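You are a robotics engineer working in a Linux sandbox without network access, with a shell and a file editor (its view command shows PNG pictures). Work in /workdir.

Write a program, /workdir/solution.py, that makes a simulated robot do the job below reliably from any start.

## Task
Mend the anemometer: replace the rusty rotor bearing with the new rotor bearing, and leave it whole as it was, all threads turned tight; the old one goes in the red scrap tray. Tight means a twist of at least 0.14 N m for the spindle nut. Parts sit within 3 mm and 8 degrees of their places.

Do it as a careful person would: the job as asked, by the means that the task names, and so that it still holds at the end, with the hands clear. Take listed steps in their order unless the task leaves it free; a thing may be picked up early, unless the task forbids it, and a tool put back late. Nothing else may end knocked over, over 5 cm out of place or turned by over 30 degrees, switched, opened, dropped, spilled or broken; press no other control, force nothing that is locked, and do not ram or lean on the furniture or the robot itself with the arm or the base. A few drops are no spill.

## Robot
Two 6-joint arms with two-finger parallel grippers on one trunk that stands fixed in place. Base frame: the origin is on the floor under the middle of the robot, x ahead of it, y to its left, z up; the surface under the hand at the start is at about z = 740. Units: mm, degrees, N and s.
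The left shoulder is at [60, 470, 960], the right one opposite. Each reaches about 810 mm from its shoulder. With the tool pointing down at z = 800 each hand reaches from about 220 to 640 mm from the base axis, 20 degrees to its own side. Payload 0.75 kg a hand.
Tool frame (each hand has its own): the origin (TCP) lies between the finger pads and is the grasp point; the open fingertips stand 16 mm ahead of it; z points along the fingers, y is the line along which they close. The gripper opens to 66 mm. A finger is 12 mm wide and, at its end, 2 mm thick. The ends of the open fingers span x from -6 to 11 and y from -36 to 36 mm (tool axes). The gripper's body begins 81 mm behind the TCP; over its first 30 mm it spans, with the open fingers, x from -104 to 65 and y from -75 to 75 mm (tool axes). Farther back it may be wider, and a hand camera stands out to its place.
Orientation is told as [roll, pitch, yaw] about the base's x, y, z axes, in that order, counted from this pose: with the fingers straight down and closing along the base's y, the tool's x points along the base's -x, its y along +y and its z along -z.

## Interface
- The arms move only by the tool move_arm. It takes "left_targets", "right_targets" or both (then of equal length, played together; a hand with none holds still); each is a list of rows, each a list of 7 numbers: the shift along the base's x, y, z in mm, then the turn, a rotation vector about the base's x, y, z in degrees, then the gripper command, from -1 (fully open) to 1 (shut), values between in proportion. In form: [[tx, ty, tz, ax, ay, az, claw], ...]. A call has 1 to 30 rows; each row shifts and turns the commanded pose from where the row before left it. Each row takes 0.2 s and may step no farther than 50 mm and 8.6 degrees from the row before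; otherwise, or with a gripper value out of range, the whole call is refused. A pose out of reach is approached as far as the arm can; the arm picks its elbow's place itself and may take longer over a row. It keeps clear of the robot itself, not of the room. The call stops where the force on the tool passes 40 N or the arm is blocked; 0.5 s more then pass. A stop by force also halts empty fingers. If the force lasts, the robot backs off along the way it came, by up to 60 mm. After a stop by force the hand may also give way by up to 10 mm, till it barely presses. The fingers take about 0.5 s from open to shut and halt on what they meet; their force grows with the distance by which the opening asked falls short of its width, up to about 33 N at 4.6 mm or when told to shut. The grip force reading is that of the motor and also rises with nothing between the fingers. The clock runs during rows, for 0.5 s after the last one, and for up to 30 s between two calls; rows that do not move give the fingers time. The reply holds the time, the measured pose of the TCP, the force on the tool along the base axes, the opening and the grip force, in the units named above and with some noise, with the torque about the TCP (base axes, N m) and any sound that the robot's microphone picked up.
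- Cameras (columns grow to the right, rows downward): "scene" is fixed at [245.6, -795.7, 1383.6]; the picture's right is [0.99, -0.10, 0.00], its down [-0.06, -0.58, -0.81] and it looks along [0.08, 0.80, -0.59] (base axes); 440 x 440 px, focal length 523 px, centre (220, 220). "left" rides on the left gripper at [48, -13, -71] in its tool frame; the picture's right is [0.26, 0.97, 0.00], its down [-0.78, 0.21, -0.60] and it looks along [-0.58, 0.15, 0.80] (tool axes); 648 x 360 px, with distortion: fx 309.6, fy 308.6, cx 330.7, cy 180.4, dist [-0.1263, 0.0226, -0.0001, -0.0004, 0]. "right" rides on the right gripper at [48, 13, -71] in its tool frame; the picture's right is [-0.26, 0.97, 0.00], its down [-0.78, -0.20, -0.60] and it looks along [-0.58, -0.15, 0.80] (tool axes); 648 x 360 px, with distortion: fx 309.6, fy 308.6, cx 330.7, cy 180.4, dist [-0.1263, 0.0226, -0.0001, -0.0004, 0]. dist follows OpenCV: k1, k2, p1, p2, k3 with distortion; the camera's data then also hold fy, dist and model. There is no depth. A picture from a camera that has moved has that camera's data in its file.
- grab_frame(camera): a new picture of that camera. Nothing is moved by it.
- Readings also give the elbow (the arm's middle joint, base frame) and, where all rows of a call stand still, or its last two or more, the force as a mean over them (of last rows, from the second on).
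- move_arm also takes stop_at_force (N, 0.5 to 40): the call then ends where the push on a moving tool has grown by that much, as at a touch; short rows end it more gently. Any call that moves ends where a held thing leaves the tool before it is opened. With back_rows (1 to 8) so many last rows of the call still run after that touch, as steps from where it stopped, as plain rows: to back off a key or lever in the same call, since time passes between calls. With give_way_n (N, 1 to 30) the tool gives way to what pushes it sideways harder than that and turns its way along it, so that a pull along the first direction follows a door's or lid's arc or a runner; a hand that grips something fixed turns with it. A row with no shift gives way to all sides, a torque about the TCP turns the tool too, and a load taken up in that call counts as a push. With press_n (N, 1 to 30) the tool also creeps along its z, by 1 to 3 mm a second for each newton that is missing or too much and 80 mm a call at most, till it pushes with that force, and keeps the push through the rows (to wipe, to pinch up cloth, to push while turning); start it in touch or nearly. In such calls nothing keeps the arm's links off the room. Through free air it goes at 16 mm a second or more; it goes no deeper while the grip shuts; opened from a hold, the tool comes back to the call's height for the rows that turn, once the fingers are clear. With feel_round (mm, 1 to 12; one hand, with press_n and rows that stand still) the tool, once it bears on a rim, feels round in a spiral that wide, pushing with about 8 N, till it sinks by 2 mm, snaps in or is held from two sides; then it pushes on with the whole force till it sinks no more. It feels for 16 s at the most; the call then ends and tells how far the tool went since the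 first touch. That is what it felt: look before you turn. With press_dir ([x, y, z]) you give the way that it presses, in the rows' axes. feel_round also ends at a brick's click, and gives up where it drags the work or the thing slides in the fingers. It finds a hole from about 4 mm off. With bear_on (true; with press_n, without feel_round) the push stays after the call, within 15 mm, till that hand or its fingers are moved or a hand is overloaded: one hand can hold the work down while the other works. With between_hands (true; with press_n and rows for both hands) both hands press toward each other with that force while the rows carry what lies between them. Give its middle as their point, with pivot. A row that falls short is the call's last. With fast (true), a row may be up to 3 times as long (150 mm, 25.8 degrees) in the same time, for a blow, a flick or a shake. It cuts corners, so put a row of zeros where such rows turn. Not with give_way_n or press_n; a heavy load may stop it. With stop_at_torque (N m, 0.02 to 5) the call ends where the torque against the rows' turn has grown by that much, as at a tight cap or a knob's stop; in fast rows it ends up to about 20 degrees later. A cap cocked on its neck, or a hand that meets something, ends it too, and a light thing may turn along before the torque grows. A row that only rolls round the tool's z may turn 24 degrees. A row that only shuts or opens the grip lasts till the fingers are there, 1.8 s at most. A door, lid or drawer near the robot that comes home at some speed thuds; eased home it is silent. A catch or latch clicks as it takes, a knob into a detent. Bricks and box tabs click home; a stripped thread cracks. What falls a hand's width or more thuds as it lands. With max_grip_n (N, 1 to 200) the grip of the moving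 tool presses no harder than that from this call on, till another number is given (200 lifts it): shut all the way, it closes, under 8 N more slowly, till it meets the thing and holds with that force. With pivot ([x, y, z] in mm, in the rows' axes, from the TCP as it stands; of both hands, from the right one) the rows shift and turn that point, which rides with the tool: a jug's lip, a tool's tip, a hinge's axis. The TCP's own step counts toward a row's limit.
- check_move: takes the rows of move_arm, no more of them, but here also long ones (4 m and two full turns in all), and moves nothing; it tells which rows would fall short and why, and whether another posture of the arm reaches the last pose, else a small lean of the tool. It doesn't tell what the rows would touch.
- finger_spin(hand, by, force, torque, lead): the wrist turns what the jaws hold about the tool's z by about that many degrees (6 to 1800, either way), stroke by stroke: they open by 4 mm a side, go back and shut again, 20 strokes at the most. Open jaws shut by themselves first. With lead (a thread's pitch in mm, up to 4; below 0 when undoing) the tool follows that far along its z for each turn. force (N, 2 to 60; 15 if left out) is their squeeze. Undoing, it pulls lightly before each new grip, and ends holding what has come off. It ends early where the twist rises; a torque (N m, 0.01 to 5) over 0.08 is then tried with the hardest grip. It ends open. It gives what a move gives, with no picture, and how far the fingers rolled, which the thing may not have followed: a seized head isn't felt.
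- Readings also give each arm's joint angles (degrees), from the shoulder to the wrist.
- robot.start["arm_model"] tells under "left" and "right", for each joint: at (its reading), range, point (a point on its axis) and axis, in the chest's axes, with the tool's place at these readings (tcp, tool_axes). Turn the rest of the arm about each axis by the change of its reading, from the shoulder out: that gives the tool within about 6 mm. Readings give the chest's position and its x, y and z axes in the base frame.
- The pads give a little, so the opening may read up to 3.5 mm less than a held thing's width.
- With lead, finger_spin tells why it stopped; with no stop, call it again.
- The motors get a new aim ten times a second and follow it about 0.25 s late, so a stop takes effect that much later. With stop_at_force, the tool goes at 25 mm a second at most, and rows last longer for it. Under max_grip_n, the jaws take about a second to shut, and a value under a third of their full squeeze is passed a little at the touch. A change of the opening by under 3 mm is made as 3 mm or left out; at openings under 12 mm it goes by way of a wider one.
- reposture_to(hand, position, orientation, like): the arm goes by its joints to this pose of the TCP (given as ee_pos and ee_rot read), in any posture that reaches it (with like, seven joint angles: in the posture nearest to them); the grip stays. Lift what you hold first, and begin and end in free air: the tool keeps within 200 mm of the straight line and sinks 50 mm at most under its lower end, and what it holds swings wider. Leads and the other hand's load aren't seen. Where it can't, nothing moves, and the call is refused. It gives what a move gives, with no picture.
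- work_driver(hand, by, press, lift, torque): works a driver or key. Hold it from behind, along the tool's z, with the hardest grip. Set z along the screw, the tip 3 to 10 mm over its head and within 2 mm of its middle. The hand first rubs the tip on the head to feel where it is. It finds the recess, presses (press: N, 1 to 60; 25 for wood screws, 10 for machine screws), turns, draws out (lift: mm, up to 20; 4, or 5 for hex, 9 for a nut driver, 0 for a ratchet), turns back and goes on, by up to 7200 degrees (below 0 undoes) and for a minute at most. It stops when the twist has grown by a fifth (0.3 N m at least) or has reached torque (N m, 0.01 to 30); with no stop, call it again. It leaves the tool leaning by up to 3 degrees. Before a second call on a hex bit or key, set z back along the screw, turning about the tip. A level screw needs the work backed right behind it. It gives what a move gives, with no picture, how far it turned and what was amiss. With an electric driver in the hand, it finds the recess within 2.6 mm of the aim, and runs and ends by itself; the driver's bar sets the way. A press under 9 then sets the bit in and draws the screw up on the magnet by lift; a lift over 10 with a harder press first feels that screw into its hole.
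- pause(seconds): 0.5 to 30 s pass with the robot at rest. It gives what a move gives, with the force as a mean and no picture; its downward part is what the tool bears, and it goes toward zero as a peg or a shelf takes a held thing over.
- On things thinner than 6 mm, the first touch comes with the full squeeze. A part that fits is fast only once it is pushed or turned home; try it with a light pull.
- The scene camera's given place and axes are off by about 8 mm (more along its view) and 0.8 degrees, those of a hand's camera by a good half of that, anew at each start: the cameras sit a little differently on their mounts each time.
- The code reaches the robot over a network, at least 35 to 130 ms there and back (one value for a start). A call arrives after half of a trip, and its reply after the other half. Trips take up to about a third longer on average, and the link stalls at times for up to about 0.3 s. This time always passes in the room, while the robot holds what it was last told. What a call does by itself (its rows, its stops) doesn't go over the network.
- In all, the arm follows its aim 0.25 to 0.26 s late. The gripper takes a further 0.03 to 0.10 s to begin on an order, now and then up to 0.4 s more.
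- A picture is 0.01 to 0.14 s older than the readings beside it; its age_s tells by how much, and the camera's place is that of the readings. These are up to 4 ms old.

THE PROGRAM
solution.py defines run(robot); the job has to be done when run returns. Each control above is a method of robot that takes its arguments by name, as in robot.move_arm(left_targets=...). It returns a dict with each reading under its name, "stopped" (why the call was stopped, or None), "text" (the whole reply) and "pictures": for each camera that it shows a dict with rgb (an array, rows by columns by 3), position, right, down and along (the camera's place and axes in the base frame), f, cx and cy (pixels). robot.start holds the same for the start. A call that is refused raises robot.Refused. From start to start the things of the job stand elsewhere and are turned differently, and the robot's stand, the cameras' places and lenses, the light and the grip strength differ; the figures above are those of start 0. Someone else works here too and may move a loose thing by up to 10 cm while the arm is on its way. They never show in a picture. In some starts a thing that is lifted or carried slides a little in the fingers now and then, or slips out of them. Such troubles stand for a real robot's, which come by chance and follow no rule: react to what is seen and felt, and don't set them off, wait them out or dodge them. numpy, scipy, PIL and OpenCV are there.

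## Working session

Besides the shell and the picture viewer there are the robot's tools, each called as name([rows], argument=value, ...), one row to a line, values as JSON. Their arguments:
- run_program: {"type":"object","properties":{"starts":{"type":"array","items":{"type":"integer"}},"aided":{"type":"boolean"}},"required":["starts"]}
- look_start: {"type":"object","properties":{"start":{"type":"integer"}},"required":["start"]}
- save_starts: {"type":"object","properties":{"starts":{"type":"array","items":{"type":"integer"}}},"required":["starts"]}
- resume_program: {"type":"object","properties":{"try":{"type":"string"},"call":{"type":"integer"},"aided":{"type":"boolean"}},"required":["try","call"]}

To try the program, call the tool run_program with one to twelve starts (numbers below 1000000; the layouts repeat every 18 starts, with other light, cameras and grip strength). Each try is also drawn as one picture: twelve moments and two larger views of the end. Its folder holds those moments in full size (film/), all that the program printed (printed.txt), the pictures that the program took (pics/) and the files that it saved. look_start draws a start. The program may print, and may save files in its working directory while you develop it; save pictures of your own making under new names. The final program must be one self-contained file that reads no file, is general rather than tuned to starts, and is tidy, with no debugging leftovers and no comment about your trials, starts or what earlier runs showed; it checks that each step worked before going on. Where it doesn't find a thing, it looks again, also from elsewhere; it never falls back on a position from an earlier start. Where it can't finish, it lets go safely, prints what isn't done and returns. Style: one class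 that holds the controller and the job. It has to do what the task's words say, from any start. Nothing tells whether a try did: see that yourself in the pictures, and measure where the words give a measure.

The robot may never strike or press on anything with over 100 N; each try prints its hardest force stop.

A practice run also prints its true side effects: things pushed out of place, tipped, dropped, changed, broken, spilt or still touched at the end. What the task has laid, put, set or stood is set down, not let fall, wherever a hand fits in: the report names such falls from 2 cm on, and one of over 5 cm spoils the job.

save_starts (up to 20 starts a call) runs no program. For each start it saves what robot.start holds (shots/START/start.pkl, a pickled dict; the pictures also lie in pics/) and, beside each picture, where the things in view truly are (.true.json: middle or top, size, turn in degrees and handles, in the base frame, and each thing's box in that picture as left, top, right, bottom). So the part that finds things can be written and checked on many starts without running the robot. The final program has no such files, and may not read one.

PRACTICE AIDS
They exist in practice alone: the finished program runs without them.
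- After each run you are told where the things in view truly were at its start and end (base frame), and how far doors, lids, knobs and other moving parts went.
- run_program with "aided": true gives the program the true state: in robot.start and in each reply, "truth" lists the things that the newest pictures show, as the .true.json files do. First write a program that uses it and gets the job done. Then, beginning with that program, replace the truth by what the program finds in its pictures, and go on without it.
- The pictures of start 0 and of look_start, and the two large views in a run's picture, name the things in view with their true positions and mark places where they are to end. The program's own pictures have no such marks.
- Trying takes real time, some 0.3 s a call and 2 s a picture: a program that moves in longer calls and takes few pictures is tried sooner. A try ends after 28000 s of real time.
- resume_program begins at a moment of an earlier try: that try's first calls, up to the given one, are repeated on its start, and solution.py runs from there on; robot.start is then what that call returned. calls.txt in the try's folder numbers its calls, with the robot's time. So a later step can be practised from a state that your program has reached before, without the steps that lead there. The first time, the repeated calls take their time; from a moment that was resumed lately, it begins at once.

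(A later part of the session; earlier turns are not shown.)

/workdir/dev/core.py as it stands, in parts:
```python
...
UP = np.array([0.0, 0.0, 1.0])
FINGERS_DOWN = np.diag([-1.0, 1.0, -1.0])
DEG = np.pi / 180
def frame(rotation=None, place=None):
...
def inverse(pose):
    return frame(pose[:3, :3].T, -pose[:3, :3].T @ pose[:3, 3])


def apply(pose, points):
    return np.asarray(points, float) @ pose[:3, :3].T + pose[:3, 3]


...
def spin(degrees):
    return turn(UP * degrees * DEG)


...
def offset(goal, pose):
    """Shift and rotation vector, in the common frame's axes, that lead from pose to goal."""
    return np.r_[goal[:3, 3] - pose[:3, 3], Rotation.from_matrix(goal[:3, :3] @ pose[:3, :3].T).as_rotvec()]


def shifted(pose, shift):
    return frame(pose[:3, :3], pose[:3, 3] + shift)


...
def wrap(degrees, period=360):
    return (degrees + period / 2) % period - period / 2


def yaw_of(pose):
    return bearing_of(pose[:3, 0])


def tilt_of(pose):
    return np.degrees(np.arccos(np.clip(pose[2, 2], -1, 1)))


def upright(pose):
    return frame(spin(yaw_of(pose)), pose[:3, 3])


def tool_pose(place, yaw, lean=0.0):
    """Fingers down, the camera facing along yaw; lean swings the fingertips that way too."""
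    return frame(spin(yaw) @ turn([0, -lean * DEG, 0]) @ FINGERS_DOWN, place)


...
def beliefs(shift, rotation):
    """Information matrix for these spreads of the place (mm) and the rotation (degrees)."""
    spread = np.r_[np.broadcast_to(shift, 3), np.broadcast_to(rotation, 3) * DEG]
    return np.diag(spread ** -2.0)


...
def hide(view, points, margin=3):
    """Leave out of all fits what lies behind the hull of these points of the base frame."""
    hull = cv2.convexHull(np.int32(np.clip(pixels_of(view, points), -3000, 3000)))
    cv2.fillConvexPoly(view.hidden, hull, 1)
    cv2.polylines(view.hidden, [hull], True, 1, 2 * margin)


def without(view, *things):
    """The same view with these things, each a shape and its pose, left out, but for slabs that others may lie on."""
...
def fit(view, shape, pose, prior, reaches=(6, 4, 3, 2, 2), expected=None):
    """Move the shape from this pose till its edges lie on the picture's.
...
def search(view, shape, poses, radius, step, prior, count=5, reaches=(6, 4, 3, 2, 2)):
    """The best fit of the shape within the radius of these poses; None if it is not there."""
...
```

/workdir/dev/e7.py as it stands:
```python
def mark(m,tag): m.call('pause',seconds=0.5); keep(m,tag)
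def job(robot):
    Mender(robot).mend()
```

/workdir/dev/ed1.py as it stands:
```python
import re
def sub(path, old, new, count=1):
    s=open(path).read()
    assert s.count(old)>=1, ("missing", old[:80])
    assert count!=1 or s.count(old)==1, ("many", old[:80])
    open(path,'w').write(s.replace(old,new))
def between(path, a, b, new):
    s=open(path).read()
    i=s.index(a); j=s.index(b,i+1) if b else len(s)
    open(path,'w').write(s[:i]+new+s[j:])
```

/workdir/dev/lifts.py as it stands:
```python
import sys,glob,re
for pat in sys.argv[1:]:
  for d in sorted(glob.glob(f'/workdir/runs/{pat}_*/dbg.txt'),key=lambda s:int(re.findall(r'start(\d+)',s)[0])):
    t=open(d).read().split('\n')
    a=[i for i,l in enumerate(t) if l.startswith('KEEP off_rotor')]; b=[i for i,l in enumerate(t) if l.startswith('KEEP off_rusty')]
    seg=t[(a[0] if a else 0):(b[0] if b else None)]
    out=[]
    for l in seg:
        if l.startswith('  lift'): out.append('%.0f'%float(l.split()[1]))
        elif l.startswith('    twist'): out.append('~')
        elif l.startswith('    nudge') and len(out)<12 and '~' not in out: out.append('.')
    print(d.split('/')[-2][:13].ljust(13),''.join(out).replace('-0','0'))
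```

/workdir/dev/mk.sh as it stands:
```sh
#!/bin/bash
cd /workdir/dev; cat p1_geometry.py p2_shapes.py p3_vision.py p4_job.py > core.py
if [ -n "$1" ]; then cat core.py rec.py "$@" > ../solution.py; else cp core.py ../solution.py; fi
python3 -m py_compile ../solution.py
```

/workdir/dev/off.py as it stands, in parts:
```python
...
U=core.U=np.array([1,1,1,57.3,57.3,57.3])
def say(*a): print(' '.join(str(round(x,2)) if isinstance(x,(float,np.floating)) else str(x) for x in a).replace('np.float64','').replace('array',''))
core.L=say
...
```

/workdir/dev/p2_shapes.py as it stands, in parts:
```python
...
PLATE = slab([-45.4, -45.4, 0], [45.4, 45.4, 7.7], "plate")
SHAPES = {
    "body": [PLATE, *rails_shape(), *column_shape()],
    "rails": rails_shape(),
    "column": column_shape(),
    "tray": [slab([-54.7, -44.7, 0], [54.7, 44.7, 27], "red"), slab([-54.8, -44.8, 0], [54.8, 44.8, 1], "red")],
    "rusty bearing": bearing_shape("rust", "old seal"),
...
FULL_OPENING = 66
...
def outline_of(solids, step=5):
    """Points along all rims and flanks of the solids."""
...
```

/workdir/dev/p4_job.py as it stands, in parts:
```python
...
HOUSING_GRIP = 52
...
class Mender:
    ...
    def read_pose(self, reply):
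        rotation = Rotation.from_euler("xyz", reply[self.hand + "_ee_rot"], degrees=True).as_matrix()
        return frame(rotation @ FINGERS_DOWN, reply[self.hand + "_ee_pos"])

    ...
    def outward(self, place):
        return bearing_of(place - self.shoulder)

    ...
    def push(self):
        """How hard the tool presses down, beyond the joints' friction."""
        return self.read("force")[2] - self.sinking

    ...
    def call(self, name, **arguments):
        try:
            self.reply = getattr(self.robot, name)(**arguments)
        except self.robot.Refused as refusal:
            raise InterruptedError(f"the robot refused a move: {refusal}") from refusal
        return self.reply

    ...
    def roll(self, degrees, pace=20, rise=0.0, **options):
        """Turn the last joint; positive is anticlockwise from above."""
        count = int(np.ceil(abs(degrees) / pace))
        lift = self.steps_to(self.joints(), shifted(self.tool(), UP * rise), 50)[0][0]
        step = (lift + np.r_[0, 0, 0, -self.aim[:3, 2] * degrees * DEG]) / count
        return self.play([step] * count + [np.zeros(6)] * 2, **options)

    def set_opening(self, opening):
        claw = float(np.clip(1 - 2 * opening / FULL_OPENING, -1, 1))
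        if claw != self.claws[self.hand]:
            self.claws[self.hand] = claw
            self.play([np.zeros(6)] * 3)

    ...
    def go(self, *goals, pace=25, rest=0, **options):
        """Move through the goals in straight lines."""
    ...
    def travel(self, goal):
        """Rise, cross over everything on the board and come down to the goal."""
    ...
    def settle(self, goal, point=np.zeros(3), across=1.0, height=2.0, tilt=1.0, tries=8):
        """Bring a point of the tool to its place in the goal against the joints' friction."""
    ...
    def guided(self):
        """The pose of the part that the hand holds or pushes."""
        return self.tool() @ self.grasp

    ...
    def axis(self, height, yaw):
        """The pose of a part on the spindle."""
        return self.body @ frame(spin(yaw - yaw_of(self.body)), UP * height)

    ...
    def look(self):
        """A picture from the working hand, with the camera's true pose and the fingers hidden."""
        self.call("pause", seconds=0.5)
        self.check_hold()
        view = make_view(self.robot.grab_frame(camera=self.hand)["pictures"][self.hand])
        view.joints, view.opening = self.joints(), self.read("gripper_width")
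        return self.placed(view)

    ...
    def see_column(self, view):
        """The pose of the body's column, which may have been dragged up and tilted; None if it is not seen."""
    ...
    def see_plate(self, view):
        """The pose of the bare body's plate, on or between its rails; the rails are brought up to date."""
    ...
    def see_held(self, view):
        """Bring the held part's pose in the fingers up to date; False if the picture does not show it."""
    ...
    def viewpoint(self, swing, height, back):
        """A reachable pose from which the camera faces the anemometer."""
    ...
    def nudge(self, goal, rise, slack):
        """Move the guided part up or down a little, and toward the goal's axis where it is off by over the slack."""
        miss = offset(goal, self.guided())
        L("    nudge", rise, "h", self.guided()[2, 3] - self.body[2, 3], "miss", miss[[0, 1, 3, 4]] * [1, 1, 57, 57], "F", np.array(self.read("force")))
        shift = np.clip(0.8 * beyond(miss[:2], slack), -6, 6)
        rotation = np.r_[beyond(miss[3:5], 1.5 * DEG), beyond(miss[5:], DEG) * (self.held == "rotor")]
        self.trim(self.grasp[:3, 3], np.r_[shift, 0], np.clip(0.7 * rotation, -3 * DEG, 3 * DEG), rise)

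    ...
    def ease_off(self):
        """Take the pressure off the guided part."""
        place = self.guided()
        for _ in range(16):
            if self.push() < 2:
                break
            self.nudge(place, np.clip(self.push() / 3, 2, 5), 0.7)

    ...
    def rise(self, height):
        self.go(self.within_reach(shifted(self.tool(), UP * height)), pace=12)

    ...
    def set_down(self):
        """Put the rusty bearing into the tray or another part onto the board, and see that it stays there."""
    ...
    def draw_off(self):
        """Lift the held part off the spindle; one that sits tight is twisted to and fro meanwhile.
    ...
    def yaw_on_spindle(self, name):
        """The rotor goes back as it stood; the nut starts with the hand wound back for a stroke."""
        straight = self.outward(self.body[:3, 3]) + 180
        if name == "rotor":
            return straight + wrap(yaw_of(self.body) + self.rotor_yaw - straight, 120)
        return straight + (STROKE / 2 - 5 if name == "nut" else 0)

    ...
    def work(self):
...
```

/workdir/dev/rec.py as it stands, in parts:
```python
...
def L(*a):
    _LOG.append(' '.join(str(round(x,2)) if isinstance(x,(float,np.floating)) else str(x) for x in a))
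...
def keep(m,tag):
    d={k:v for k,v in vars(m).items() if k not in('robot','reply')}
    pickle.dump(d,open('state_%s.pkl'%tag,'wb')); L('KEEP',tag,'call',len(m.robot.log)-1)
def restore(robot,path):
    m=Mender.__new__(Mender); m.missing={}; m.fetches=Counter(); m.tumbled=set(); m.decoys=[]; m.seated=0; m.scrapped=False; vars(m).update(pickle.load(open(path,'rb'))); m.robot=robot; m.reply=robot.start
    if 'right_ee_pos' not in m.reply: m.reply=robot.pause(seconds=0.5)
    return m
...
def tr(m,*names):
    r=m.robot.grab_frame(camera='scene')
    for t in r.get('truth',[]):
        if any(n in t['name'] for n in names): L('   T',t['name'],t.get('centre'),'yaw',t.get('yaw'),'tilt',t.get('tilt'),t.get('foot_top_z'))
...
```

```bash
cd /workdir/dev; cat > ed53.py <<'E'
from ed1 import *
P='p4_job.py'
between(P,'    def see_plate(self','    def see_held(','''    def see_plate(self, view):
        """The pose of the bare body's plate, on or between its rails."""
        column = self.see_column(view)
        turned = [] if column is None else [column @ frame(spin(yaw)) for yaw in range(-45, 45, 5)]
        found = turned and search(view, [PLATE, *SHAPES["column"]], turned, 1, 2, beliefs(2, [2, 2, 5]), 3)
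        if not found:
            raise InterruptedError("the body cannot be made out")
        L("  plate", found.match, offset(found.pose, self.body) * U)
        return found.pose

    def see_rails(self, view, plate):
        """Bring the body's place up to date from the rails alone, while its plate is at this pose."""
        view = without(view, (SHAPES["column"], plate))
        hide(view, apply(plate, outline_of([PLATE])), 1)
        found = fit(view, SHAPES["rails"], upright(self.body), beliefs(2, [0.4, 0.4, 2]))
        L("  rails", found.match, found.shown, offset(found.pose, self.body) * U, "rel", offset(plate, found.pose) * U)
        if found.match > 0.8:
            self.body = upright(found.pose)

''')
between(P,'    def seat_body(self','    def yaw_on_spindle(','''    def lower_body(self):
        """Lift the body, which is in the fingers, over its rails and let it down between them."""
        for height in (12, 10, 8):
            view = self.look()
            plate = self.see_plate(view)
            self.see_rails(view, plate)
            self.grasp = inverse(view.tool) @ plate
            seat = self.axis(0, yaw_of(plate) + wrap(yaw_of(self.body) - yaw_of(plate), 90))
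            self.settle(shifted(seat, UP * height) @ inverse(self.grasp), self.grasp[:3, 3], 1.5, 3.0, tries=5)
        for _ in range(25):
            miss = offset(seat, self.guided())
            if miss[2] > -2 and self.push() > 2:
                break
            if abs(miss[5]) > 0.5 * DEG:
                self.roll(miss[5] / DEG, 5)
            self.nudge(seat, -2.5 * (self.push() <= 2), 0.2)
        self.ease_off()

    def seat_body(self):
        """See that the bare body stands between its rails; if it has been dragged out, put it back."""
        for _ in range(6):
            self.travel(self.viewpoint(0, 165, 10))
            plate = self.see_plate(self.look())
            if tilt_of(plate) < 2.5 and plate[2, 3] < self.body[2, 3] + 4:
                return
            L("RESEAT", offset(plate, self.body) * U)
            grip = tool_pose(apply(plate, UP * HOUSING_GRIP), self.outward(plate[:3, 3])) @ frame(None, [-3, 0, 0])
            self.set_opening(FULL_OPENING)
            self.go(shifted(grip, UP * 10), pace=10)
            self.settle(grip)
            self.set_opening(0)
            self.lower_body()
            self.set_opening(FULL_OPENING)
            self.rise(80)
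        raise RuntimeError("the body does not go back between its rails")

''')
E
python3 ed53.py
cat > f5.py <<'E'
def mark(m,tag): m.call('pause',seconds=0.5); keep(m,tag)
def job(robot):
    m=restore(robot,'/workdir/runs/051_start119/state_off_rotor.pkl')
    m.aim=shifted(m.read_pose(m.reply),UP*15); m.claws['right']=1.0
    m.held='rusty bearing'; m.stack={}; m.grasp=frame(FINGERS_DOWN,[2.4,0,20.5])
    m.draw_off(); m.set_down(); tr(m,'body'); m.work()
E
./mk.sh f5.py
```

```text
(no output)
```

resume_program(try="050_start119", call=246, aided=true)

```text
start 119: the program ran to its end; ended at 1059 s after 514 calls; force stops 0; side effects: none; picture: runs/053_start119/film.png
truly, at the start (base frame, mm): new rotor bearing middle [310.0, -173.0, 757.0], turned 23.0 degrees; cup rotor middle [447.0, -79.0, 836.0], turned -90.0 degrees; rain cowl middle [450.0, -60.0, 853.0], turned -90.0 degrees; spindle nut middle [450.0, -60.0, 870.0], turned -90.0 degrees; rusty rotor bearing middle [450.0, -60.0, 819.0], turned -90.0 degrees; red scrap tray inside top [490.0, -320.0, 754.0], turned -90.0 degrees; anemometer body middle [450.0, -60.0, 811.0], turned -90.0 degrees; anemometer kit board middle [420.0, -60.0, 749.0], turned -90.0 degrees; scrap tray middle [490.0, -320.0, 764.0], turned -90.0 degrees
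truly, at the end (base frame, mm): new rotor bearing middle [449.0, -61.0, 819.0], turned 18.0 degrees; cup rotor middle [445.0, -79.0, 836.0], turned -91.0 degrees; rain cowl middle [450.0, -60.0, 853.0], turned -100.0 degrees; spindle nut middle [449.0, -60.0, 870.0], turned 124.0 degrees; rusty rotor bearing middle [491.0, -320.0, 761.0], turned -151.0 degrees; red scrap tray inside top [490.0, -320.0, 754.0], turned -90.0 degrees; anemometer body middle [449.0, -60.0, 811.0], turned 0.0 degrees; anemometer kit board middle [420.0, -60.0, 749.0], turned -90.0 degrees; anemometer leaflet middle [716.0, 47.0, 873.0], turned -93.0 degrees; scrap tray middle [490.0, -320.0, 764.0], turned -90.0 degrees
```

```bash
cd /workdir/runs; grep -v "settle\|  held\|nudge" 053_start119/dbg.txt | cut -c1-150 | sed 's/np.float64//g; s/array//g' | sed -n 1,150p | grep -v "column" | head -120
```

```text
  body 0.44 0.53 [ 0.02  0.32 -0.26 -0.56  0.11 -0.16]
    twist 4.68 h 69.95 F [7.4 9.3 0.2] [-0.14  0.15  0.1 ]
  lift 0.0 pull -1.77 tight True resting 0
    twist 5.0 h 73.11 F [ 1.5  1.3 -6. ] [-0.08 -0.04 -0.08]
  lift 0.0 pull 4.23 tight True resting 0
    twist 4.38 h 79.21 F [11.9 14.1 -3.3] [-0.08  0.17  0.06]
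  lift 7.39 pull 4.93 tight True resting 0
  lift 7.22 pull -0.77 tight True resting 0
  lift 7.44 pull -3.77 tight True resting 0
  lift 7.38 pull -5.67 tight True resting 0
  lift 0.0 pull -9.17 tight True resting 6.42
    twist 5.0 h 76.08 F [-2.5 -1.3 -4.2] [ 0.15 -0.18  0.06]
  lift 1.05 pull 3.03 tight True resting 6.42
    twist 2.89 h 76.49 F [ 5.9  8.3 -2.6] [-0.06 -0.02 -0.1 ]
  lift 0.14 pull -2.07 tight True resting 6.42
    twist 4.72 h 77.95 F [ 1.4  1.9 -6. ] [ 0.11 -0.18 -0.09]
  lift 0.99 pull -0.17 tight True resting 6.42
    twist 3.03 h 78.87 F [ 9.2  9.2 -1.2] [-0.27  0.06 -0.08]
  lift 0.0 pull 5.03 tight True resting 5.0
    twist 3.98 h 80.65 F [10.5 12.3 -3.1] [-0.1   0.21  0.05]
  lift 0.0 pull 6.23 tight True resting 5.0
    twist 3.38 h 82.86 F [ 3.7  2.  -5.7] [-0.16 -0.14 -0.09]
  lift 0.0 pull 4.63 tight True resting 0
    twist 4.18 h 86.54 F [ 7.8  8.4 -4.8] [-0.25  0.05 -0.09]
  lift 6.93 pull 4.53 tight True resting 0
  lift 6.94 pull 2.93 tight True resting 0
  lift 7.36 pull 5.63 tight True resting 0
  lift 7.07 pull -0.47 tight True resting 0
  lift 5.96 pull -3.37 tight True resting 0
  lift 5.33 pull -4.57 tight True resting 0
  lift 0.0 pull -9.57 tight True resting 5.12
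    twist 5.0 h 77.72 F [-0.6  1.1 -1.6] [-0.06 -0.17 -0.07]
  lift 0.0 pull -0.37 tight True resting 3.41
    twist 5.0 h 79.47 F [8.  9.3 1.2] [-0.16  0.22  0.05]
  lift 0.0 pull -1.27 tight True resting 2.74
    twist 5.0 h 83.39 F [ 5.8  8.3 -0.9] [-0.28  0.03 -0.09]
  lift 0.73 pull 4.63 tight True resting 2.74
    twist 2.72 h 86.7 F [4.9 6.7 1.7] [-0.27  0.08 -0.08]
  lift 1.05 pull -3.37 tight True resting 2.74
    twist 2.89 h 92.49 F [10.  11.2  1.3] [-0.04  0.17  0.04]
  lift 4.21 pull 0.93 tight True resting 2.74
  lift 4.13 pull -5.07 tight True resting 2.74
  lift 0.0 pull -7.27 tight True resting 6.93
    twist 5.0 h 90.3 F [ 7.   8.1 -0.2] [-0.12  0.   -0.08]
  lift 0.0 pull -1.27 tight True resting 6.67
    twist 5.0 h 92.95 F [ 1.7  0.8 -4.3] [ 0.09 -0.02  0.03]
  lift 0.16 pull -3.27 tight True resting 6.67
    twist 4.68 h 93.19 F [ 1.6  1.9 -7.4] [ 0.04 -0.21 -0.06]
  lift 0.7 pull 0.23 tight True resting 6.67
    twist 3.6 h 93.93 F [ 6.1  6.3 -7.6] [-0.22  0.01 -0.01]
  lift 0.19 pull 3.63 tight True resting 6.67
    twist 4.31 h 96.24 F [10.  12.7 -6.8] [-0.18  0.06  0.08]
  lift 0.52 pull 4.03 tight True resting 6.67
    twist 3.45 h 97.86 F [11.2 11.  -8. ] [-0.19  0.07 -0.07]
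  lift 0.43 pull 7.13 tight True resting 6.67
    twist 2.08 h 99.83 F [ 9.4 11.  -4.8] [-0.13  0.16  0.08]
  lift 0.4 pull 7.33 tight True resting 6.67
    twist 2.03 h 101.85 F [10.9 11.1 -4.6] [-0.21  0.04 -0.06]
  lift 0.0 pull 6.73 tight True resting 6.43
    twist 3.13 h 103.38 F [10.5 13.2 -4.9] [-0.11  0.14  0.05]
  lift 0.27 pull 7.53 tight True resting 6.43
    twist 2.2 h 105.17 F [ 9.4  9.6 -8. ] [-0.1  -0.09 -0.02]
  lift 0.0 pull 5.53 tight True resting 5.85
    twist 3.73 h 108.32 F [ 8.   9.  -8.6] [-0.11 -0.03 -0.04]
  lift 0.57 pull 7.53 tight True resting 5.85
    twist 1.6 h 111.21 F [11.6 12.6 -5.5] [-0.14  0.14  0.07]
  lift 0.18 pull 3.93 tight True resting 5.85
    twist 4.17 h 114.5 F [ -0.4  -0.7 -11.5] [ 0.15 -0.15 -0.03]
  lift 0.58 pull 7.83 tight True resting 5.85
    twist 1.43 h 128.08 F [9.3 9.5 0.7] [-0.1   0.19 -0.02]
  lift 0.0 pull -0.77 tight True resting 5.63
  lift 0.08 pull 0.43 tight True resting 5.63
  lift 0.06 pull -2.17 tight True resting 5.63
  lift 0.1 pull 0.33 tight True resting 5.63
  loose tray 240 board 0.88 1.00 [  39.46 -259.69   -0.09] tilt 0 to -58
  loose tray 12 board 0.88 1.00 [  39.4  -259.62   -0.  ] tilt 0 to -36
  tray 160 1.0 [ 481.91 -305.09  747.88] 91.5
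  tray low 0.83 0.41 [ 0.75 -0.94 -0.08  0.04  0.08 -0.15]
  lowered -0.55 5.7
  loose rusty bearing 1 red 0.92 1.00 [  39.73 -260.48   11.  ] tilt 0 to 14
   T rusty rotor bearing [491.0, -320.0, 761.0] yaw -151.0 tilt 0 [754.0, 768.0]
   T anemometer body [449.0, -59.0, 818.0] yaw -3.0 tilt 0 [757.0, 879.0]
  plate 0.94 [-0.12  1.63  5.42 -0.07  0.11 -2.93]
RESEAT [-0.12  1.63  5.42 -0.07  0.11 -2.93]
  plate 0.83 [-0.52  1.54  6.2   0.22 -0.18 -3.  ]
  rails 1.0 0.3 [ 0.14  0.37 -0.63  0.01  0.02 -0.13] rel [-0.65  1.17  6.84  0.21 -0.2  -2.87]
  plate 0.86 [-1.74 -0.11  6.87  0.27 -0.28  0.65]
  rails 1.0 0.35 [-0.01  0.03  0.06  0.    0.03  0.03] rel [-1.73 -0.13  6.82  0.27 -0.3   0.62]
  plate 0.83 [ 0.25 -0.42 10.32  0.01 -0.49  0.76]
  rails 1.0 0.26 [-0.08  0.04 -0.03  0.01  0.01  0.03] rel [ 0.33 -0.46 10.35  0.   -0.5   0.73]
  plate 0.88 [ 1.38  0.72 -1.2   0.14 -0.01  0.16]
  grip new bearing cost 0.0 (0, 'lean', 0)
  grip new bearing cost 0.0 (0, 'lean', 0)
  grip new bearing cost 0.0 (0, 'lean', 0)
  loose new bearing 1 board 0.94 1.00 [-140.45 -112.94    7.47] tilt 1 to 26
  grip new bearing cost 0.0 (0, 'lean', 0)
  body 0.97 0.65 [ 0.57 -0.06  0.46 -0.35  0.33  0.05]
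   T new rotor bearing [450.0, -60.0, 882.0] yaw 19.0 tilt 1 [875.0, 890.0]
   T anemometer body [450.0, -60.0, 811.0] yaw 1.0 tilt 0 [750.0, 871.0]
  lowered -3.24 5.1
  lowered 42.59 12.6
```

```bash
cd /workdir/dev; ./mk.sh e7.py; cat sm.sh
```

```text
#!/bin/bash
# summary of the runs with this number
cd /workdir/runs; n=${1:-$(ls -d 0* | tail -1 | cut -c1-3)}
for d in ${n}_*; do echo "== $d: $(grep KEEP $d/dbg.txt | awk '{printf "%s:%s ",$2,$4}')"; grep "SETBACK\|MISSED\|OUT OF\|STOPPED\|Error\|NOT BARE\|GIVE" $d/dbg.txt | grep -v "torque grew\|raise " | cut -c1-${W:-150} | sed 's/np.float64//g; s/array//g' | head -${N:-12}; done
```

run_program(starts=[124,125,126,127,128,129,130,131,132,133,134,135], aided=true)

```text
start 124: the program ran to its end; ended at 860 s after 629 calls; force stops 0; side effects: none; picture: runs/054_start124/film.png
truly, at the start (base frame, mm): new rotor bearing middle [378.0, -16.0, 757.0], turned -99.0 degrees; cup rotor middle [347.0, -129.0, 836.0], turned -90.0 degrees; rain cowl middle [350.0, -110.0, 853.0], turned -90.0 degrees; spindle nut middle [350.0, -110.0, 870.0], turned -90.0 degrees; rusty rotor bearing middle [350.0, -110.0, 819.0], turned -90.0 degrees; red scrap tray inside top [324.0, -323.0, 754.0], turned -24.0 degrees; scrap tray middle [324.0, -323.0, 764.0], turned -24.0 degrees; anemometer body middle [350.0, -110.0, 811.0], turned -90.0 degrees; anemometer kit board middle [320.0, -110.0, 749.0], turned -90.0 degrees; anemometer leaflet middle [655.0, -93.0, 873.0], turned -78.0 degrees
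truly, at the end (base frame, mm): new rotor bearing middle [350.0, -110.0, 819.0], turned 15.0 degrees; cup rotor middle [346.0, -128.0, 836.0], turned -92.0 degrees; rain cowl middle [350.0, -110.0, 853.0], turned -98.0 degrees; spindle nut middle [350.0, -110.0, 870.0], turned 122.0 degrees; rusty rotor bearing middle [321.0, -323.0, 761.0], turned -83.0 degrees; red scrap tray inside top [324.0, -323.0, 754.0], turned -24.0 degrees; anemometer body middle [350.0, -110.0, 811.0], turned -91.0 degrees; anemometer kit board middle [320.0, -110.0, 749.0], turned -90.0 degrees; scrap tray middle [324.0, -323.0, 764.0], turned -24.0 degrees; anemometer leaflet middle [655.0, -93.0, 873.0], turned -78.0 degrees; orange t-shirt middle [533.0, 413.0, 784.0], its own corners (two of the hem, then the upper outer ends) [[524.0, 507.0, 744.0], [552.0, 403.0, 742.0], [404.0, 494.0, 752.0], [592.0, 482.0, 741.0]], the middle of its top edge [500.0, 303.0, 744.0], 12% lying open
The anemometer has its new bearing, the nut is tight and the rusty bearing is in the tray.

start 125: the program ran to its end; ended at 816 s after 602 calls; force stops 0; side effects: none; picture: runs/054_start125/film.png
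truly, at the start (base frame, mm): new rotor bearing middle [325.0, -165.0, 757.0], turned 168.0 degrees; cup rotor middle [397.0, -79.0, 836.0], turned -90.0 degrees; rain cowl middle [400.0, -60.0, 853.0], turned -90.0 degrees; spindle nut middle [400.0, -60.0, 870.0], turned -90.0 degrees; rusty rotor bearing middle [400.0, -60.0, 819.0], turned -90.0 degrees; red scrap tray inside top [352.0, -260.0, 754.0], turned 4.0 degrees; scrap tray middle [352.0, -260.0, 764.0], turned 4.0 degrees; anemometer body middle [400.0, -60.0, 811.0], turned -90.0 degrees; anemometer kit board middle [370.0, -60.0, 749.0], turned -90.0 degrees
truly, at the end (base frame, mm): new rotor bearing middle [399.0, -61.0, 819.0], turned 168.0 degrees; cup rotor middle [397.0, -79.0, 836.0], turned -88.0 degrees; rain cowl middle [400.0, -60.0, 853.0], turned -85.0 degrees; spindle nut middle [400.0, -60.0, 870.0], turned 127.0 degrees; rusty rotor bearing middle [350.0, -260.0, 761.0], turned -53.0 degrees; red scrap tray inside top [352.0, -260.0, 754.0], turned 4.0 degrees; anemometer body middle [400.0, -60.0, 811.0], turned -91.0 degrees; anemometer kit board middle [370.0, -60.0, 749.0], turned -90.0 degrees; scrap tray middle [352.0, -260.0, 764.0], turned 4.0 degrees; anemometer leaflet middle [681.0, 30.0, 873.0], turned -81.0 degrees; orange t-shirt middle [583.0, 463.0, 784.0], its own corners (two of the hem, then the upper outer ends) [[574.0, 557.0, 744.0], [602.0, 453.0, 742.0], [454.0, 544.0, 752.0], [642.0, 532.0, 741.0]], the middle of its top edge [550.0, 353.0, 744.0], 12% lying open
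The anemometer has its new bearing, the nut is tight and the rusty bearing is in the tray.

start 126: the program ran to its end; ended at 904 s after 687 calls; force stops 0; side effects: none; picture: runs/054_start126/film.png
truly, at the start (base frame, mm): new rotor bearing middle [327.0, -190.0, 757.0], turned -45.0 degrees; cup rotor middle [347.0, -79.0, 836.0], turned -90.0 degrees; rain cowl middle [350.0, -60.0, 853.0], turned -90.0 degrees; spindle nut middle [350.0, -60.0, 870.0], turned -90.0 degrees; rusty rotor bearing middle [350.0, -60.0, 819.0], turned -90.0 degrees; red scrap tray inside top [390.0, -320.0, 754.0], turned -90.0 degrees; anemometer body middle [350.0, -60.0, 811.0], turned -90.0 degrees; anemometer kit board middle [320.0, -60.0, 749.0], turned -90.0 degrees; anemometer leaflet middle [628.0, -65.0, 873.0], turned -81.0 degrees; scrap tray middle [390.0, -320.0, 764.0], turned -90.0 degrees
truly, at the end (base frame, mm): new rotor bearing middle [349.0, -60.0, 819.0], turned -39.0 degrees; cup rotor middle [346.0, -80.0, 836.0], turned -91.0 degrees; rain cowl middle [350.0, -61.0, 853.0], turned 16.0 degrees; spindle nut middle [350.0, -60.0, 870.0], turned 105.0 degrees; rusty rotor bearing middle [390.0, -320.0, 761.0], turned -150.0 degrees; red scrap tray inside top [390.0, -320.0, 754.0], turned -90.0 degrees; anemometer body middle [350.0, -60.0, 811.0], turned -91.0 degrees; anemometer kit board middle [320.0, -60.0, 749.0], turned -90.0 degrees; anemometer leaflet middle [628.0, -65.0, 873.0], turned -81.0 degrees; scrap tray middle [390.0, -320.0, 764.0], turned -90.0 degrees; orange t-shirt middle [533.0, 463.0, 784.0], its own corners (two of the hem, then the upper outer ends) [[524.0, 557.0, 744.0], [552.0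, 453.0, 742.0], [404.0, 544.0, 752.0], [592.0, 532.0, 741.0]], the middle of its top edge [500.0, 353.0, 744.0], 12% lying open
The anemometer has its new bearing, the nut is tight and the rusty bearing is in the tray.

start 127: the program ran to its end; ended at 863 s after 617 calls; force stops 0; side effects: none; picture: runs/054_start127/film.png
truly, at the start (base frame, mm): new rotor bearing middle [289.0, -200.0, 757.0], turned -101.0 degrees; cup rotor middle [397.0, -79.0, 836.0], turned -90.0 degrees; rain cowl middle [400.0, -60.0, 853.0], turned -90.0 degrees; spindle nut middle [400.0, -60.0, 870.0], turned -90.0 degrees; rusty rotor bearing middle [400.0, -60.0, 819.0], turned -90.0 degrees; red scrap tray inside top [440.0, -320.0, 754.0], turned -90.0 degrees; anemometer body middle [400.0, -60.0, 811.0], turned -90.0 degrees; anemometer kit board middle [370.0, -60.0, 749.0], turned -90.0 degrees; scrap tray middle [440.0, -320.0, 764.0], turned -90.0 degrees
truly, at the end (base frame, mm): new rotor bearing middle [399.0, -59.0, 819.0], turned -100.0 degrees; cup rotor middle [384.0, -48.0, 836.0], turned 150.0 degrees; rain cowl middle [399.0, -60.0, 853.0], turned -3.0 degrees; spindle nut middle [399.0, -60.0, 870.0], turned 127.0 degrees; rusty rotor bearing middle [439.0, -319.0, 761.0], turned -147.0 degrees; red scrap tray inside top [440.0, -320.0, 754.0], turned -90.0 degrees; anemometer body middle [399.0, -60.0, 811.0], turned -90.0 degrees; anemometer kit board middle [370.0, -60.0, 749.0], turned -90.0 degrees; anemometer leaflet middle [666.0, -52.0, 873.0], turned -85.0 degrees; scrap tray middle [440.0, -320.0, 764.0], turned -90.0 degrees; orange t-shirt middle [583.0, 463.0, 784.0], its own corners (two of the hem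, then the upper outer ends) [[574.0, 557.0, 744.0], [602.0, 453.0, 742.0], [454.0, 544.0, 752.0], [642.0, 532.0, 741.0]], the middle of its top edge [550.0, 353.0, 744.0], 12% lying open
The anemometer has its new bearing, the nut is tight and the rusty bearing is in the tray.

start 128: the program ran to its end; ended at 845 s after 622 calls; force stops 0; side effects: none; picture: runs/054_start128/film.png
truly, at the start (base frame, mm): new rotor bearing middle [467.0, 22.0, 757.0], turned 12.0 degrees; cup rotor middle [447.0, -79.0, 836.0], turned -90.0 degrees; rain cowl middle [450.0, -60.0, 853.0], turned -90.0 degrees; spindle nut middle [450.0, -60.0, 870.0], turned -90.0 degrees; rusty rotor bearing middle [450.0, -60.0, 819.0], turned -90.0 degrees; red scrap tray inside top [416.0, -235.0, 754.0], turned -36.0 degrees; scrap tray middle [416.0, -235.0, 764.0], turned -36.0 degrees; anemometer body middle [450.0, -60.0, 811.0], turned -90.0 degrees; anemometer kit board middle [420.0, -60.0, 749.0], turned -90.0 degrees
truly, at the end (base frame, mm): new rotor bearing middle [450.0, -59.0, 819.0], turned -119.0 degrees; cup rotor middle [447.0, -78.0, 836.0], turned -91.0 degrees; rain cowl middle [450.0, -60.0, 853.0], turned -91.0 degrees; spindle nut middle [450.0, -60.0, 870.0], turned -170.0 degrees; rusty rotor bearing middle [417.0, -235.0, 761.0], turned -67.0 degrees; red scrap tray inside top [416.0, -235.0, 754.0], turned -36.0 degrees; anemometer body middle [450.0, -60.0, 811.0], turned -91.0 degrees; anemometer kit board middle [420.0, -60.0, 749.0], turned -90.0 degrees; scrap tray middle [416.0, -235.0, 764.0], turned -36.0 degrees; anemometer leaflet middle [764.0, -103.0, 873.0], turned -106.0 degrees
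The anemometer has its new bearing, the nut is tight and the rusty bearing is in the tray.

start 129: the program ran to its end; ended at 833 s after 597 calls; force stops 0; side effects: none; picture: runs/054_start129/film.png
truly, at the start (base frame, mm): new rotor bearing middle [341.0, -169.0, 757.0], turned 69.0 degrees; cup rotor middle [447.0, -79.0, 836.0], turned -90.0 degrees; rain cowl middle [450.0, -60.0, 853.0], turned -90.0 degrees; spindle nut middle [450.0, -60.0, 870.0], turned -90.0 degrees; rusty rotor bearing middle [450.0, -60.0, 819.0], turned -90.0 degrees; red scrap tray inside top [472.0, -237.0, 754.0], turned -94.0 degrees; scrap tray middle [472.0, -237.0, 764.0], turned -94.0 degrees; anemometer body middle [450.0, -60.0, 811.0], turned -90.0 degrees; anemometer kit board middle [420.0, -60.0, 749.0], turned -90.0 degrees; anemometer leaflet middle [698.0, -155.0, 873.0], turned -90.0 degrees
truly, at the end (base frame, mm): new rotor bearing middle [449.0, -60.0, 819.0], turned 68.0 degrees; cup rotor middle [447.0, -79.0, 836.0], turned -90.0 degrees; rain cowl middle [450.0, -60.0, 853.0], turned -90.0 degrees; spindle nut middle [450.0, -60.0, 870.0], turned 114.0 degrees; rusty rotor bearing middle [472.0, -237.0, 761.0], turned -133.0 degrees; red scrap tray inside top [472.0, -237.0, 754.0], turned -94.0 degrees; anemometer body middle [450.0, -60.0, 811.0], turned -91.0 degrees; anemometer kit board middle [420.0, -60.0, 749.0], turned -90.0 degrees; scrap tray middle [472.0, -237.0, 764.0], turned -94.0 degrees; anemometer leaflet middle [698.0, -155.0, 873.0], turned -90.0 degrees
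The anemometer has its new bearing, the nut is tight and the rusty bearing is in the tray.

start 130: the program ran to its end; ended at 827 s after 589 calls; force stops 0; side effects: none; picture: runs/054_start130/film.png
truly, at the start (base frame, mm): new rotor bearing middle [326.0, -186.0, 757.0], turned 165.0 degrees; cup rotor middle [447.0, -79.0, 836.0], turned -90.0 degrees; rain cowl middle [450.0, -60.0, 853.0], turned -90.0 degrees; spindle nut middle [450.0, -60.0, 870.0], turned -90.0 degrees; rusty rotor bearing middle [450.0, -60.0, 819.0], turned -90.0 degrees; red scrap tray inside top [490.0, -320.0, 754.0], turned -90.0 degrees; anemometer body middle [450.0, -60.0, 811.0], turned -90.0 degrees; anemometer kit board middle [420.0, -60.0, 749.0], turned -90.0 degrees; scrap tray middle [490.0, -320.0, 764.0], turned -90.0 degrees
truly, at the end (base frame, mm): new rotor bearing middle [449.0, -60.0, 819.0], turned 164.0 degrees; cup rotor middle [446.0, -79.0, 836.0], turned -91.0 degrees; rain cowl middle [449.0, -60.0, 853.0], turned -79.0 degrees; spindle nut middle [449.0, -60.0, 870.0], turned 134.0 degrees; rusty rotor bearing middle [488.0, -319.0, 761.0], turned -136.0 degrees; red scrap tray inside top [490.0, -320.0, 754.0], turned -90.0 degrees; anemometer body middle [449.0, -60.0, 811.0], turned -90.0 degrees; anemometer kit board middle [420.0, -60.0, 749.0], turned -90.0 degrees; anemometer leaflet middle [726.0, -188.0, 873.0], turned -84.0 degrees; scrap tray middle [490.0, -320.0, 764.0], turned -90.0 degrees
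The anemometer has its new bearing, the nut is tight and the rusty bearing is in the tray.

start 131: the program ran to its end; ended at 881 s after 660 calls; force stops 0; side effects: none; picture: runs/054_start131/film.png
truly, at the start (base frame, mm): new rotor bearing middle [465.0, -165.0, 757.0], turned 164.0 degrees; cup rotor middle [397.0, -79.0, 836.0], turned -90.0 degrees; rain cowl middle [400.0, -60.0, 853.0], turned -90.0 degrees; spindle nut middle [400.0, -60.0, 870.0], turned -90.0 degrees; rusty rotor bearing middle [400.0, -60.0, 819.0], turned -90.0 degrees; red scrap tray inside top [440.0, -320.0, 754.0], turned -90.0 degrees; anemometer body middle [400.0, -60.0, 811.0], turned -90.0 degrees; anemometer kit board middle [370.0, -60.0, 749.0], turned -90.0 degrees; scrap tray middle [440.0, -320.0, 764.0], turned -90.0 degrees; anemometer leaflet middle [696.0, -2.0, 873.0], turned -82.0 degrees
truly, at the end (base frame, mm): new rotor bearing middle [400.0, -60.0, 819.0], turned 129.0 degrees; cup rotor middle [395.0, -79.0, 836.0], turned -91.0 degrees; rain cowl middle [400.0, -60.0, 853.0], turned -91.0 degrees; spindle nut middle [399.0, -61.0, 870.0], turned 133.0 degrees; rusty rotor bearing middle [440.0, -319.0, 761.0], turned -150.0 degrees; red scrap tray inside top [440.0, -320.0, 754.0], turned -90.0 degrees; anemometer body middle [399.0, -61.0, 811.0], turned -90.0 degrees; anemometer kit board middle [370.0, -60.0, 749.0], turned -90.0 degrees; anemometer leaflet middle [696.0, -2.0, 873.0], turned -82.0 degrees; scrap tray middle [440.0, -320.0, 764.0], turned -90.0 degrees; orange t-shirt middle [583.0, 463.0, 784.0], its own corners (two of the hem, then the upper outer ends) [[574.0, 557.0, 744.0], [602.0,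 453.0, 742.0], [454.0, 544.0, 752.0], [642.0, 532.0, 741.0]], the middle of its top edge [550.0, 353.0, 744.0], 12% lying open
The anemometer has its new bearing, the nut is tight and the rusty bearing is in the tray.

start 132: the program ran to its end; ended at 881 s after 622 calls; force stops 0; side effects: none; picture: runs/054_start132/film.png
truly, at the start (base frame, mm): new rotor bearing middle [286.0, -246.0, 757.0], turned -102.0 degrees; cup rotor middle [397.0, -129.0, 836.0], turned -90.0 degrees; rain cowl middle [400.0, -110.0, 853.0], turned -90.0 degrees; spindle nut middle [400.0, -110.0, 870.0], turned -90.0 degrees; rusty rotor bearing middle [400.0, -110.0, 819.0], turned -90.0 degrees; red scrap tray inside top [437.0, -278.0, 754.0], turned -69.0 degrees; anemometer body middle [400.0, -110.0, 811.0], turned -90.0 degrees; anemometer kit board middle [370.0, -110.0, 749.0], turned -90.0 degrees; scrap tray middle [437.0, -278.0, 764.0], turned -69.0 degrees
truly, at the end (base frame, mm): new rotor bearing middle [399.0, -110.0, 819.0], turned -104.0 degrees; cup rotor middle [396.0, -129.0, 836.0], turned -91.0 degrees; rain cowl middle [400.0, -110.0, 853.0], turned -88.0 degrees; spindle nut middle [399.0, -110.0, 870.0], turned 146.0 degrees; rusty rotor bearing middle [437.0, -277.0, 761.0], turned -128.0 degrees; red scrap tray inside top [437.0, -278.0, 754.0], turned -69.0 degrees; anemometer body middle [399.0, -110.0, 811.0], turned -91.0 degrees; anemometer kit board middle [370.0, -110.0, 749.0], turned -90.0 degrees; scrap tray middle [437.0, -278.0, 764.0], turned -69.0 degrees; anemometer leaflet middle [680.0, -215.0, 873.0], turned -96.0 degrees; orange t-shirt middle [583.0, 413.0, 784.0], its own corners (two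 of the hem, then the upper outer ends) [[574.0, 507.0, 744.0], [602.0, 403.0, 742.0], [454.0, 494.0, 752.0], [642.0, 482.0, 741.0]], the middle of its top edge [550.0, 303.0, 744.0], 12% lying open
The anemometer has its new bearing, the nut is tight and the rusty bearing is in the tray.

start 133: the program ran to its end; ended at 830 s after 630 calls; force stops 0; side effects: none; picture: runs/054_start133/film.png
truly, at the start (base frame, mm): new rotor bearing middle [323.0, -190.0, 757.0], turned 112.0 degrees; cup rotor middle [447.0, -79.0, 836.0], turned -90.0 degrees; rain cowl middle [450.0, -60.0, 853.0], turned -90.0 degrees; spindle nut middle [450.0, -60.0, 870.0], turned -90.0 degrees; rusty rotor bearing middle [450.0, -60.0, 819.0], turned -90.0 degrees; red scrap tray inside top [417.0, -301.0, 754.0], turned -160.0 degrees; anemometer body middle [450.0, -60.0, 811.0], turned -90.0 degrees; scrap tray middle [417.0, -301.0, 764.0], turned -160.0 degrees; anemometer kit board middle [420.0, -60.0, 749.0], turned -90.0 degrees; anemometer leaflet middle [730.0, -57.0, 873.0], turned -85.0 degrees
truly, at the end (base frame, mm): cup rotor middle [446.0, -79.0, 836.0], turned -91.0 degrees; rain cowl middle [450.0, -60.0, 853.0], turned -91.0 degrees; spindle nut middle [450.0, -60.0, 870.0], turned 119.0 degrees; rusty rotor bearing middle [415.0, -300.0, 761.0], turned -21.0 degrees; red scrap tray inside top [417.0, -301.0, 754.0], turned -160.0 degrees; anemometer body middle [450.0, -60.0, 811.0], turned -91.0 degrees; anemometer kit board middle [420.0, -60.0, 749.0], turned -90.0 degrees; anemometer leaflet middle [730.0, -57.0, 873.0], turned -85.0 degrees; scrap tray middle [417.0, -301.0, 764.0], turned -160.0 degrees
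The anemometer has its new bearing, the nut is tight and the rusty bearing is in the tray.

start 134: the program ran to its end; ended at 853 s after 619 calls; force stops 0; side effects: none; picture: runs/054_start134/film.png
truly, at the start (base frame, mm): new rotor bearing middle [306.0, -212.0, 757.0], turned -164.0 degrees; cup rotor middle [447.0, -79.0, 836.0], turned -90.0 degrees; rain cowl middle [450.0, -60.0, 853.0], turned -90.0 degrees; spindle nut middle [450.0, -60.0, 870.0], turned -90.0 degrees; rusty rotor bearing middle [450.0, -60.0, 819.0], turned -90.0 degrees; red scrap tray inside top [459.0, -226.0, 754.0], turned -93.0 degrees; anemometer body middle [450.0, -60.0, 811.0], turned -90.0 degrees; anemometer kit board middle [420.0, -60.0, 749.0], turned -90.0 degrees; scrap tray middle [459.0, -226.0, 764.0], turned -93.0 degrees
truly, at the end (base frame, mm): new rotor bearing middle [450.0, -60.0, 819.0], turned -165.0 degrees; cup rotor middle [446.0, -79.0, 836.0], turned -92.0 degrees; rain cowl middle [450.0, -61.0, 853.0], turned -85.0 degrees; spindle nut middle [450.0, -60.0, 870.0], turned 145.0 degrees; rusty rotor bearing middle [460.0, -225.0, 761.0], turned -140.0 degrees; red scrap tray inside top [459.0, -226.0, 754.0], turned -93.0 degrees; anemometer body middle [450.0, -60.0, 811.0], turned -91.0 degrees; anemometer kit board middle [420.0, -60.0, 749.0], turned -90.0 degrees; scrap tray middle [459.0, -226.0, 764.0], turned -93.0 degrees; anemometer leaflet middle [724.0, -123.0, 873.0], turned -92.0 degrees
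The anemometer has its new bearing, the nut is tight and the rusty bearing is in the tray.

start 135: the program ran to its end; ended at 834 s after 615 calls; force stops 0; side effects: none; picture: runs/054_start135/film.png
truly, at the start (base frame, mm): new rotor bearing middle [363.0, -172.0, 757.0], turned -54.0 degrees; cup rotor middle [447.0, -79.0, 836.0], turned -90.0 degrees; rain cowl middle [450.0, -60.0, 853.0], turned -90.0 degrees; spindle nut middle [450.0, -60.0, 870.0], turned -90.0 degrees; rusty rotor bearing middle [450.0, -60.0, 819.0], turned -90.0 degrees; red scrap tray inside top [463.0, -247.0, 754.0], turned 96.0 degrees; anemometer body middle [450.0, -60.0, 811.0], turned -90.0 degrees; anemometer kit board middle [420.0, -60.0, 749.0], turned -90.0 degrees; scrap tray middle [463.0, -247.0, 764.0], turned 96.0 degrees
truly, at the end (base frame, mm): new rotor bearing middle [449.0, -60.0, 819.0], turned -47.0 degrees; cup rotor middle [447.0, -79.0, 836.0], turned -91.0 degrees; rain cowl middle [450.0, -60.0, 853.0], turned -91.0 degrees; spindle nut middle [450.0, -60.0, 870.0], turned 128.0 degrees; rusty rotor bearing middle [461.0, -247.0, 761.0], turned -118.0 degrees; red scrap tray inside top [463.0, -247.0, 754.0], turned 96.0 degrees; anemometer body middle [450.0, -60.0, 811.0], turned -91.0 degrees; anemometer kit board middle [420.0, -60.0, 749.0], turned -90.0 degrees; scrap tray middle [463.0, -247.0, 764.0], turned 96.0 degrees; anemometer leaflet middle [718.0, -127.0, 873.0], turned -90.0 degrees
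The anemometer has its new bearing, the nut is tight and the rusty bearing is in the tray.
```

```bash
cd /workdir/dev; python3 lifts.py 054; ./sm.sh 054 | cut -c1-200; grep "T new" ../runs/054_start133/dbg.txt | tail -3; grep -h "  plate\|column None" ../runs/054_*/dbg.txt | cut -c1-100; grep -h "tray low" ../runs/054_*/dbg.txt
```

```text
054_start124  ~0~1~0~0~0~0~0~0~0~0~0~0~0~0~0~-1~-1~-1~-1~-1~-1-1-1
054_start125  ~0~-1~-1~0~0~0~0~0~0~0~0~-1~-1~-1~-1~-2-1-2-2
054_start126  ~0~-1~0~2~0~0~0~1~0~0~0~0~0~0~0~-1~0~-1~-1~-2~-2-2-2
054_start127  .........0..00001-1-1-1-100~0~-1~-1~0~-1~0~-1~0~0~0~-1~-1~-2~-2~-2~-2-2-2
054_start128  ...0........0000-1-10~-1~0~-1~1~0~0~0~0~0~0~0~-1~-1~-1~-1~-1-1-1-1
054_start129  ~0~1~0~1~1~0~1~0~0~0~0~0~-1~-1~-1~-2-1
054_start130  ~0~0~0~0~0~-1~0~2~-1~0~0~1~-1~-1~-2~-1~-2-2-2
054_start131  ~-1~-1~0~1~0~1~-1~1~0~-1~0~0~-1~-1~-1~-1~-1~-1~-2~-1-1-1
054_start132  ~0~0~0~0~0~0~0~0~1~0~0~0~0~-1~0~0~-1~0~-1~-2~-1-1-1
054_start133  ~1~0~1~1~-1~1~0~2~1~1~0~1~0~1~0~0~0~-1~0~0-10-1
054_start134  ~0~0~0~0~1~1~0~1~1~0~1~0~0~0~-1~-1~-1~-1-1-1-1
054_start135  ~0~1~0~1~1~1~0~2~0~1~0~0~0~0~-1~-1~0~-1~-1~-1~-1-1
== 054_start124: ready:47 off_nut:154 off_cowl:199 off_rotor:263 off_rusty:390 on_new:459 on_rotor:507 on_cowl:551 on_nut:628 
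== 054_start125: ready:44 off_nut:131 off_cowl:178 off_rotor:236 off_rusty:346 on_new:424 on_rotor:473 on_cowl:515 on_nut:601 
== 054_start126: ready:44 off_nut:123 off_cowl:172 off_rotor:228 off_rusty:356 on_new:479 on_rotor:529 on_cowl:605 on_nut:686 
MISSED THE SPINDLE [  1.06   1.98 121.61   1.22  -0.48   0.1 ]
MISSED THE SPINDLE [  0.89   1.71 121.07   0.09  -0.32   0.09]
== 054_start127: ready:44 off_nut:127 off_cowl:175 off_rusty:343 on_new:419 on_rotor:485 on_cowl:524 on_nut:616 
  #224 move_arm STOPPED stopped in row 3 (right hand): the held thing left the tool; the commanded pose is now the measured one
SETBACK the rotor slipped out of the fingers
SETBACK the rotor is no longer in its place
== 054_start128: ready:47 off_rusty:372 on_new:452 on_rotor:498 on_cowl:541 on_nut:621 
== 054_start129: ready:44 off_nut:123 off_cowl:168 off_rotor:221 off_rusty:326 on_new:410 on_rotor:460 on_cowl:509 on_nut:596 
== 054_start130: ready:44 off_nut:123 off_cowl:171 off_rotor:223 off_rusty:337 on_new:414 on_rotor:464 on_cowl:504 on_nut:588 
== 054_start131: ready:44 off_nut:125 off_cowl:172 off_rotor:230 off_rusty:359 on_new:454 on_rotor:516 on_cowl:562 on_nut:659 
SETBACK the new bearing is no longer in its place
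  #462 move_arm STOPPED stopped in row 4 (right hand): the held thing left the tool; the commanded pose is now the measured one
SETBACK the rotor slipped out of the fingers
== 054_start132: ready:44 off_nut:125 off_cowl:172 off_rotor:231 off_rusty:361 on_new:438 on_rotor:488 on_cowl:535 on_nut:621 
== 054_start133: ready:44 off_nut:132 off_cowl:179 off_rotor:235 off_rusty:364 on_new:450 on_rotor:497 on_cowl:544 on_nut:629 
== 054_start134: ready:44 off_nut:134 off_cowl:177 off_rotor:237 off_rusty:360 on_new:438 on_rotor:486 on_cowl:532 on_nut:618 
== 054_start135: ready:44 off_nut:129 off_cowl:174 off_rotor:229 off_rusty:355 on_new:435 on_rotor:482 on_cowl:528 on_nut:614 
   T new rotor bearing [323.0, -190.0, 757.0] yaw 112.0 tilt 0 [750.0, 764.0]
   T new rotor bearing [451.0, -60.0, 879.0] yaw 111.0 tilt 1 [872.0, 886.0]
   T new rotor bearing [451.0, -59.0, 819.0] yaw 111.0 tilt 0 [812.0, 826.0]
  plate 0.87 [-0.14 -0.17  0.96  0.18 -0.14  0.13]
  plate 0.87 [-0.04 -0.29  0.6   0.43 -0.41  0.38]
  plate 0.95 [-0.21  0.12 -2.38 -0.58  0.28  0.24]
  plate 0.89 [ 0.29 -0.19  0.33  0.39  0.03  0.02]
  plate 0.91 [-0.26  0.45  0.34 -0.25 -0.06  0.25]
  column None
  plate 0.92 [ 0.67  1.04  0.37  0.03  0.04 -0.25]
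  plate 0.9 [ 0.84  1.09 -0.78  0.1  -0.22 -0.05]
  plate 0.93 [ 1.08  0.24 -0.35  0.04  0.05  0.01]
  plate 0.92 [ 1.16  0.56 -0.01  0.09  0.1   0.12]
  plate 0.91 [ 0.84  0.5  -0.42  0.15  0.21 -0.01]
  plate 0.94 [ 0.65  1.06  0.16 -0.01  0.09 -0.38]
  plate 0.92 [ 0.34  0.18  0.79  0.08 -0.23 -0.03]
  plate 0.89 [-0.12 -0.15  0.04  0.05 -0.15  0.18]
  tray low 0.89 0.35 [-0.2   0.67  0.59 -0.36 -0.09 -0.23]
  tray low 0.89 0.39 [-0.62 -0.47  0.17  0.22 -0.01  0.02]
  tray low 0.86 0.33 [0.01 0.24 0.13 0.02 0.03 0.03]
  tray low 0.9 0.51 [ 1.08 -0.74 -1.51  0.12  0.28  0.  ]
  tray low 0.89 0.44 [ 2.45 -0.76 -1.81  0.24  0.32 -0.27]
  tray low 0.92 0.37 [-0.56 -1.84  0.33 -0.03  0.01 -0.02]
  tray low 0.86 0.27 [ 0.31 -1.25  0.1  -0.01  0.16 -0.21]
  tray low 0.85 0.31 [-0.69 -0.76 -0.55  0.03  0.11 -0.11]
  tray low 0.85 0.3 [-1.93  0.16  2.17 -0.32  0.12 -0.19]
  tray low 0.91 0.35 [-0.57 -0.13  1.73  0.05 -0.25 -0.25]
  tray low 0.91 0.4 [-0.05 -0.14  1.14 -0.16 -0.1  -0.1 ]
  tray low 0.86 0.43 [ 2.44  0.41 -0.44  0.02  0.02 -0.08]
```

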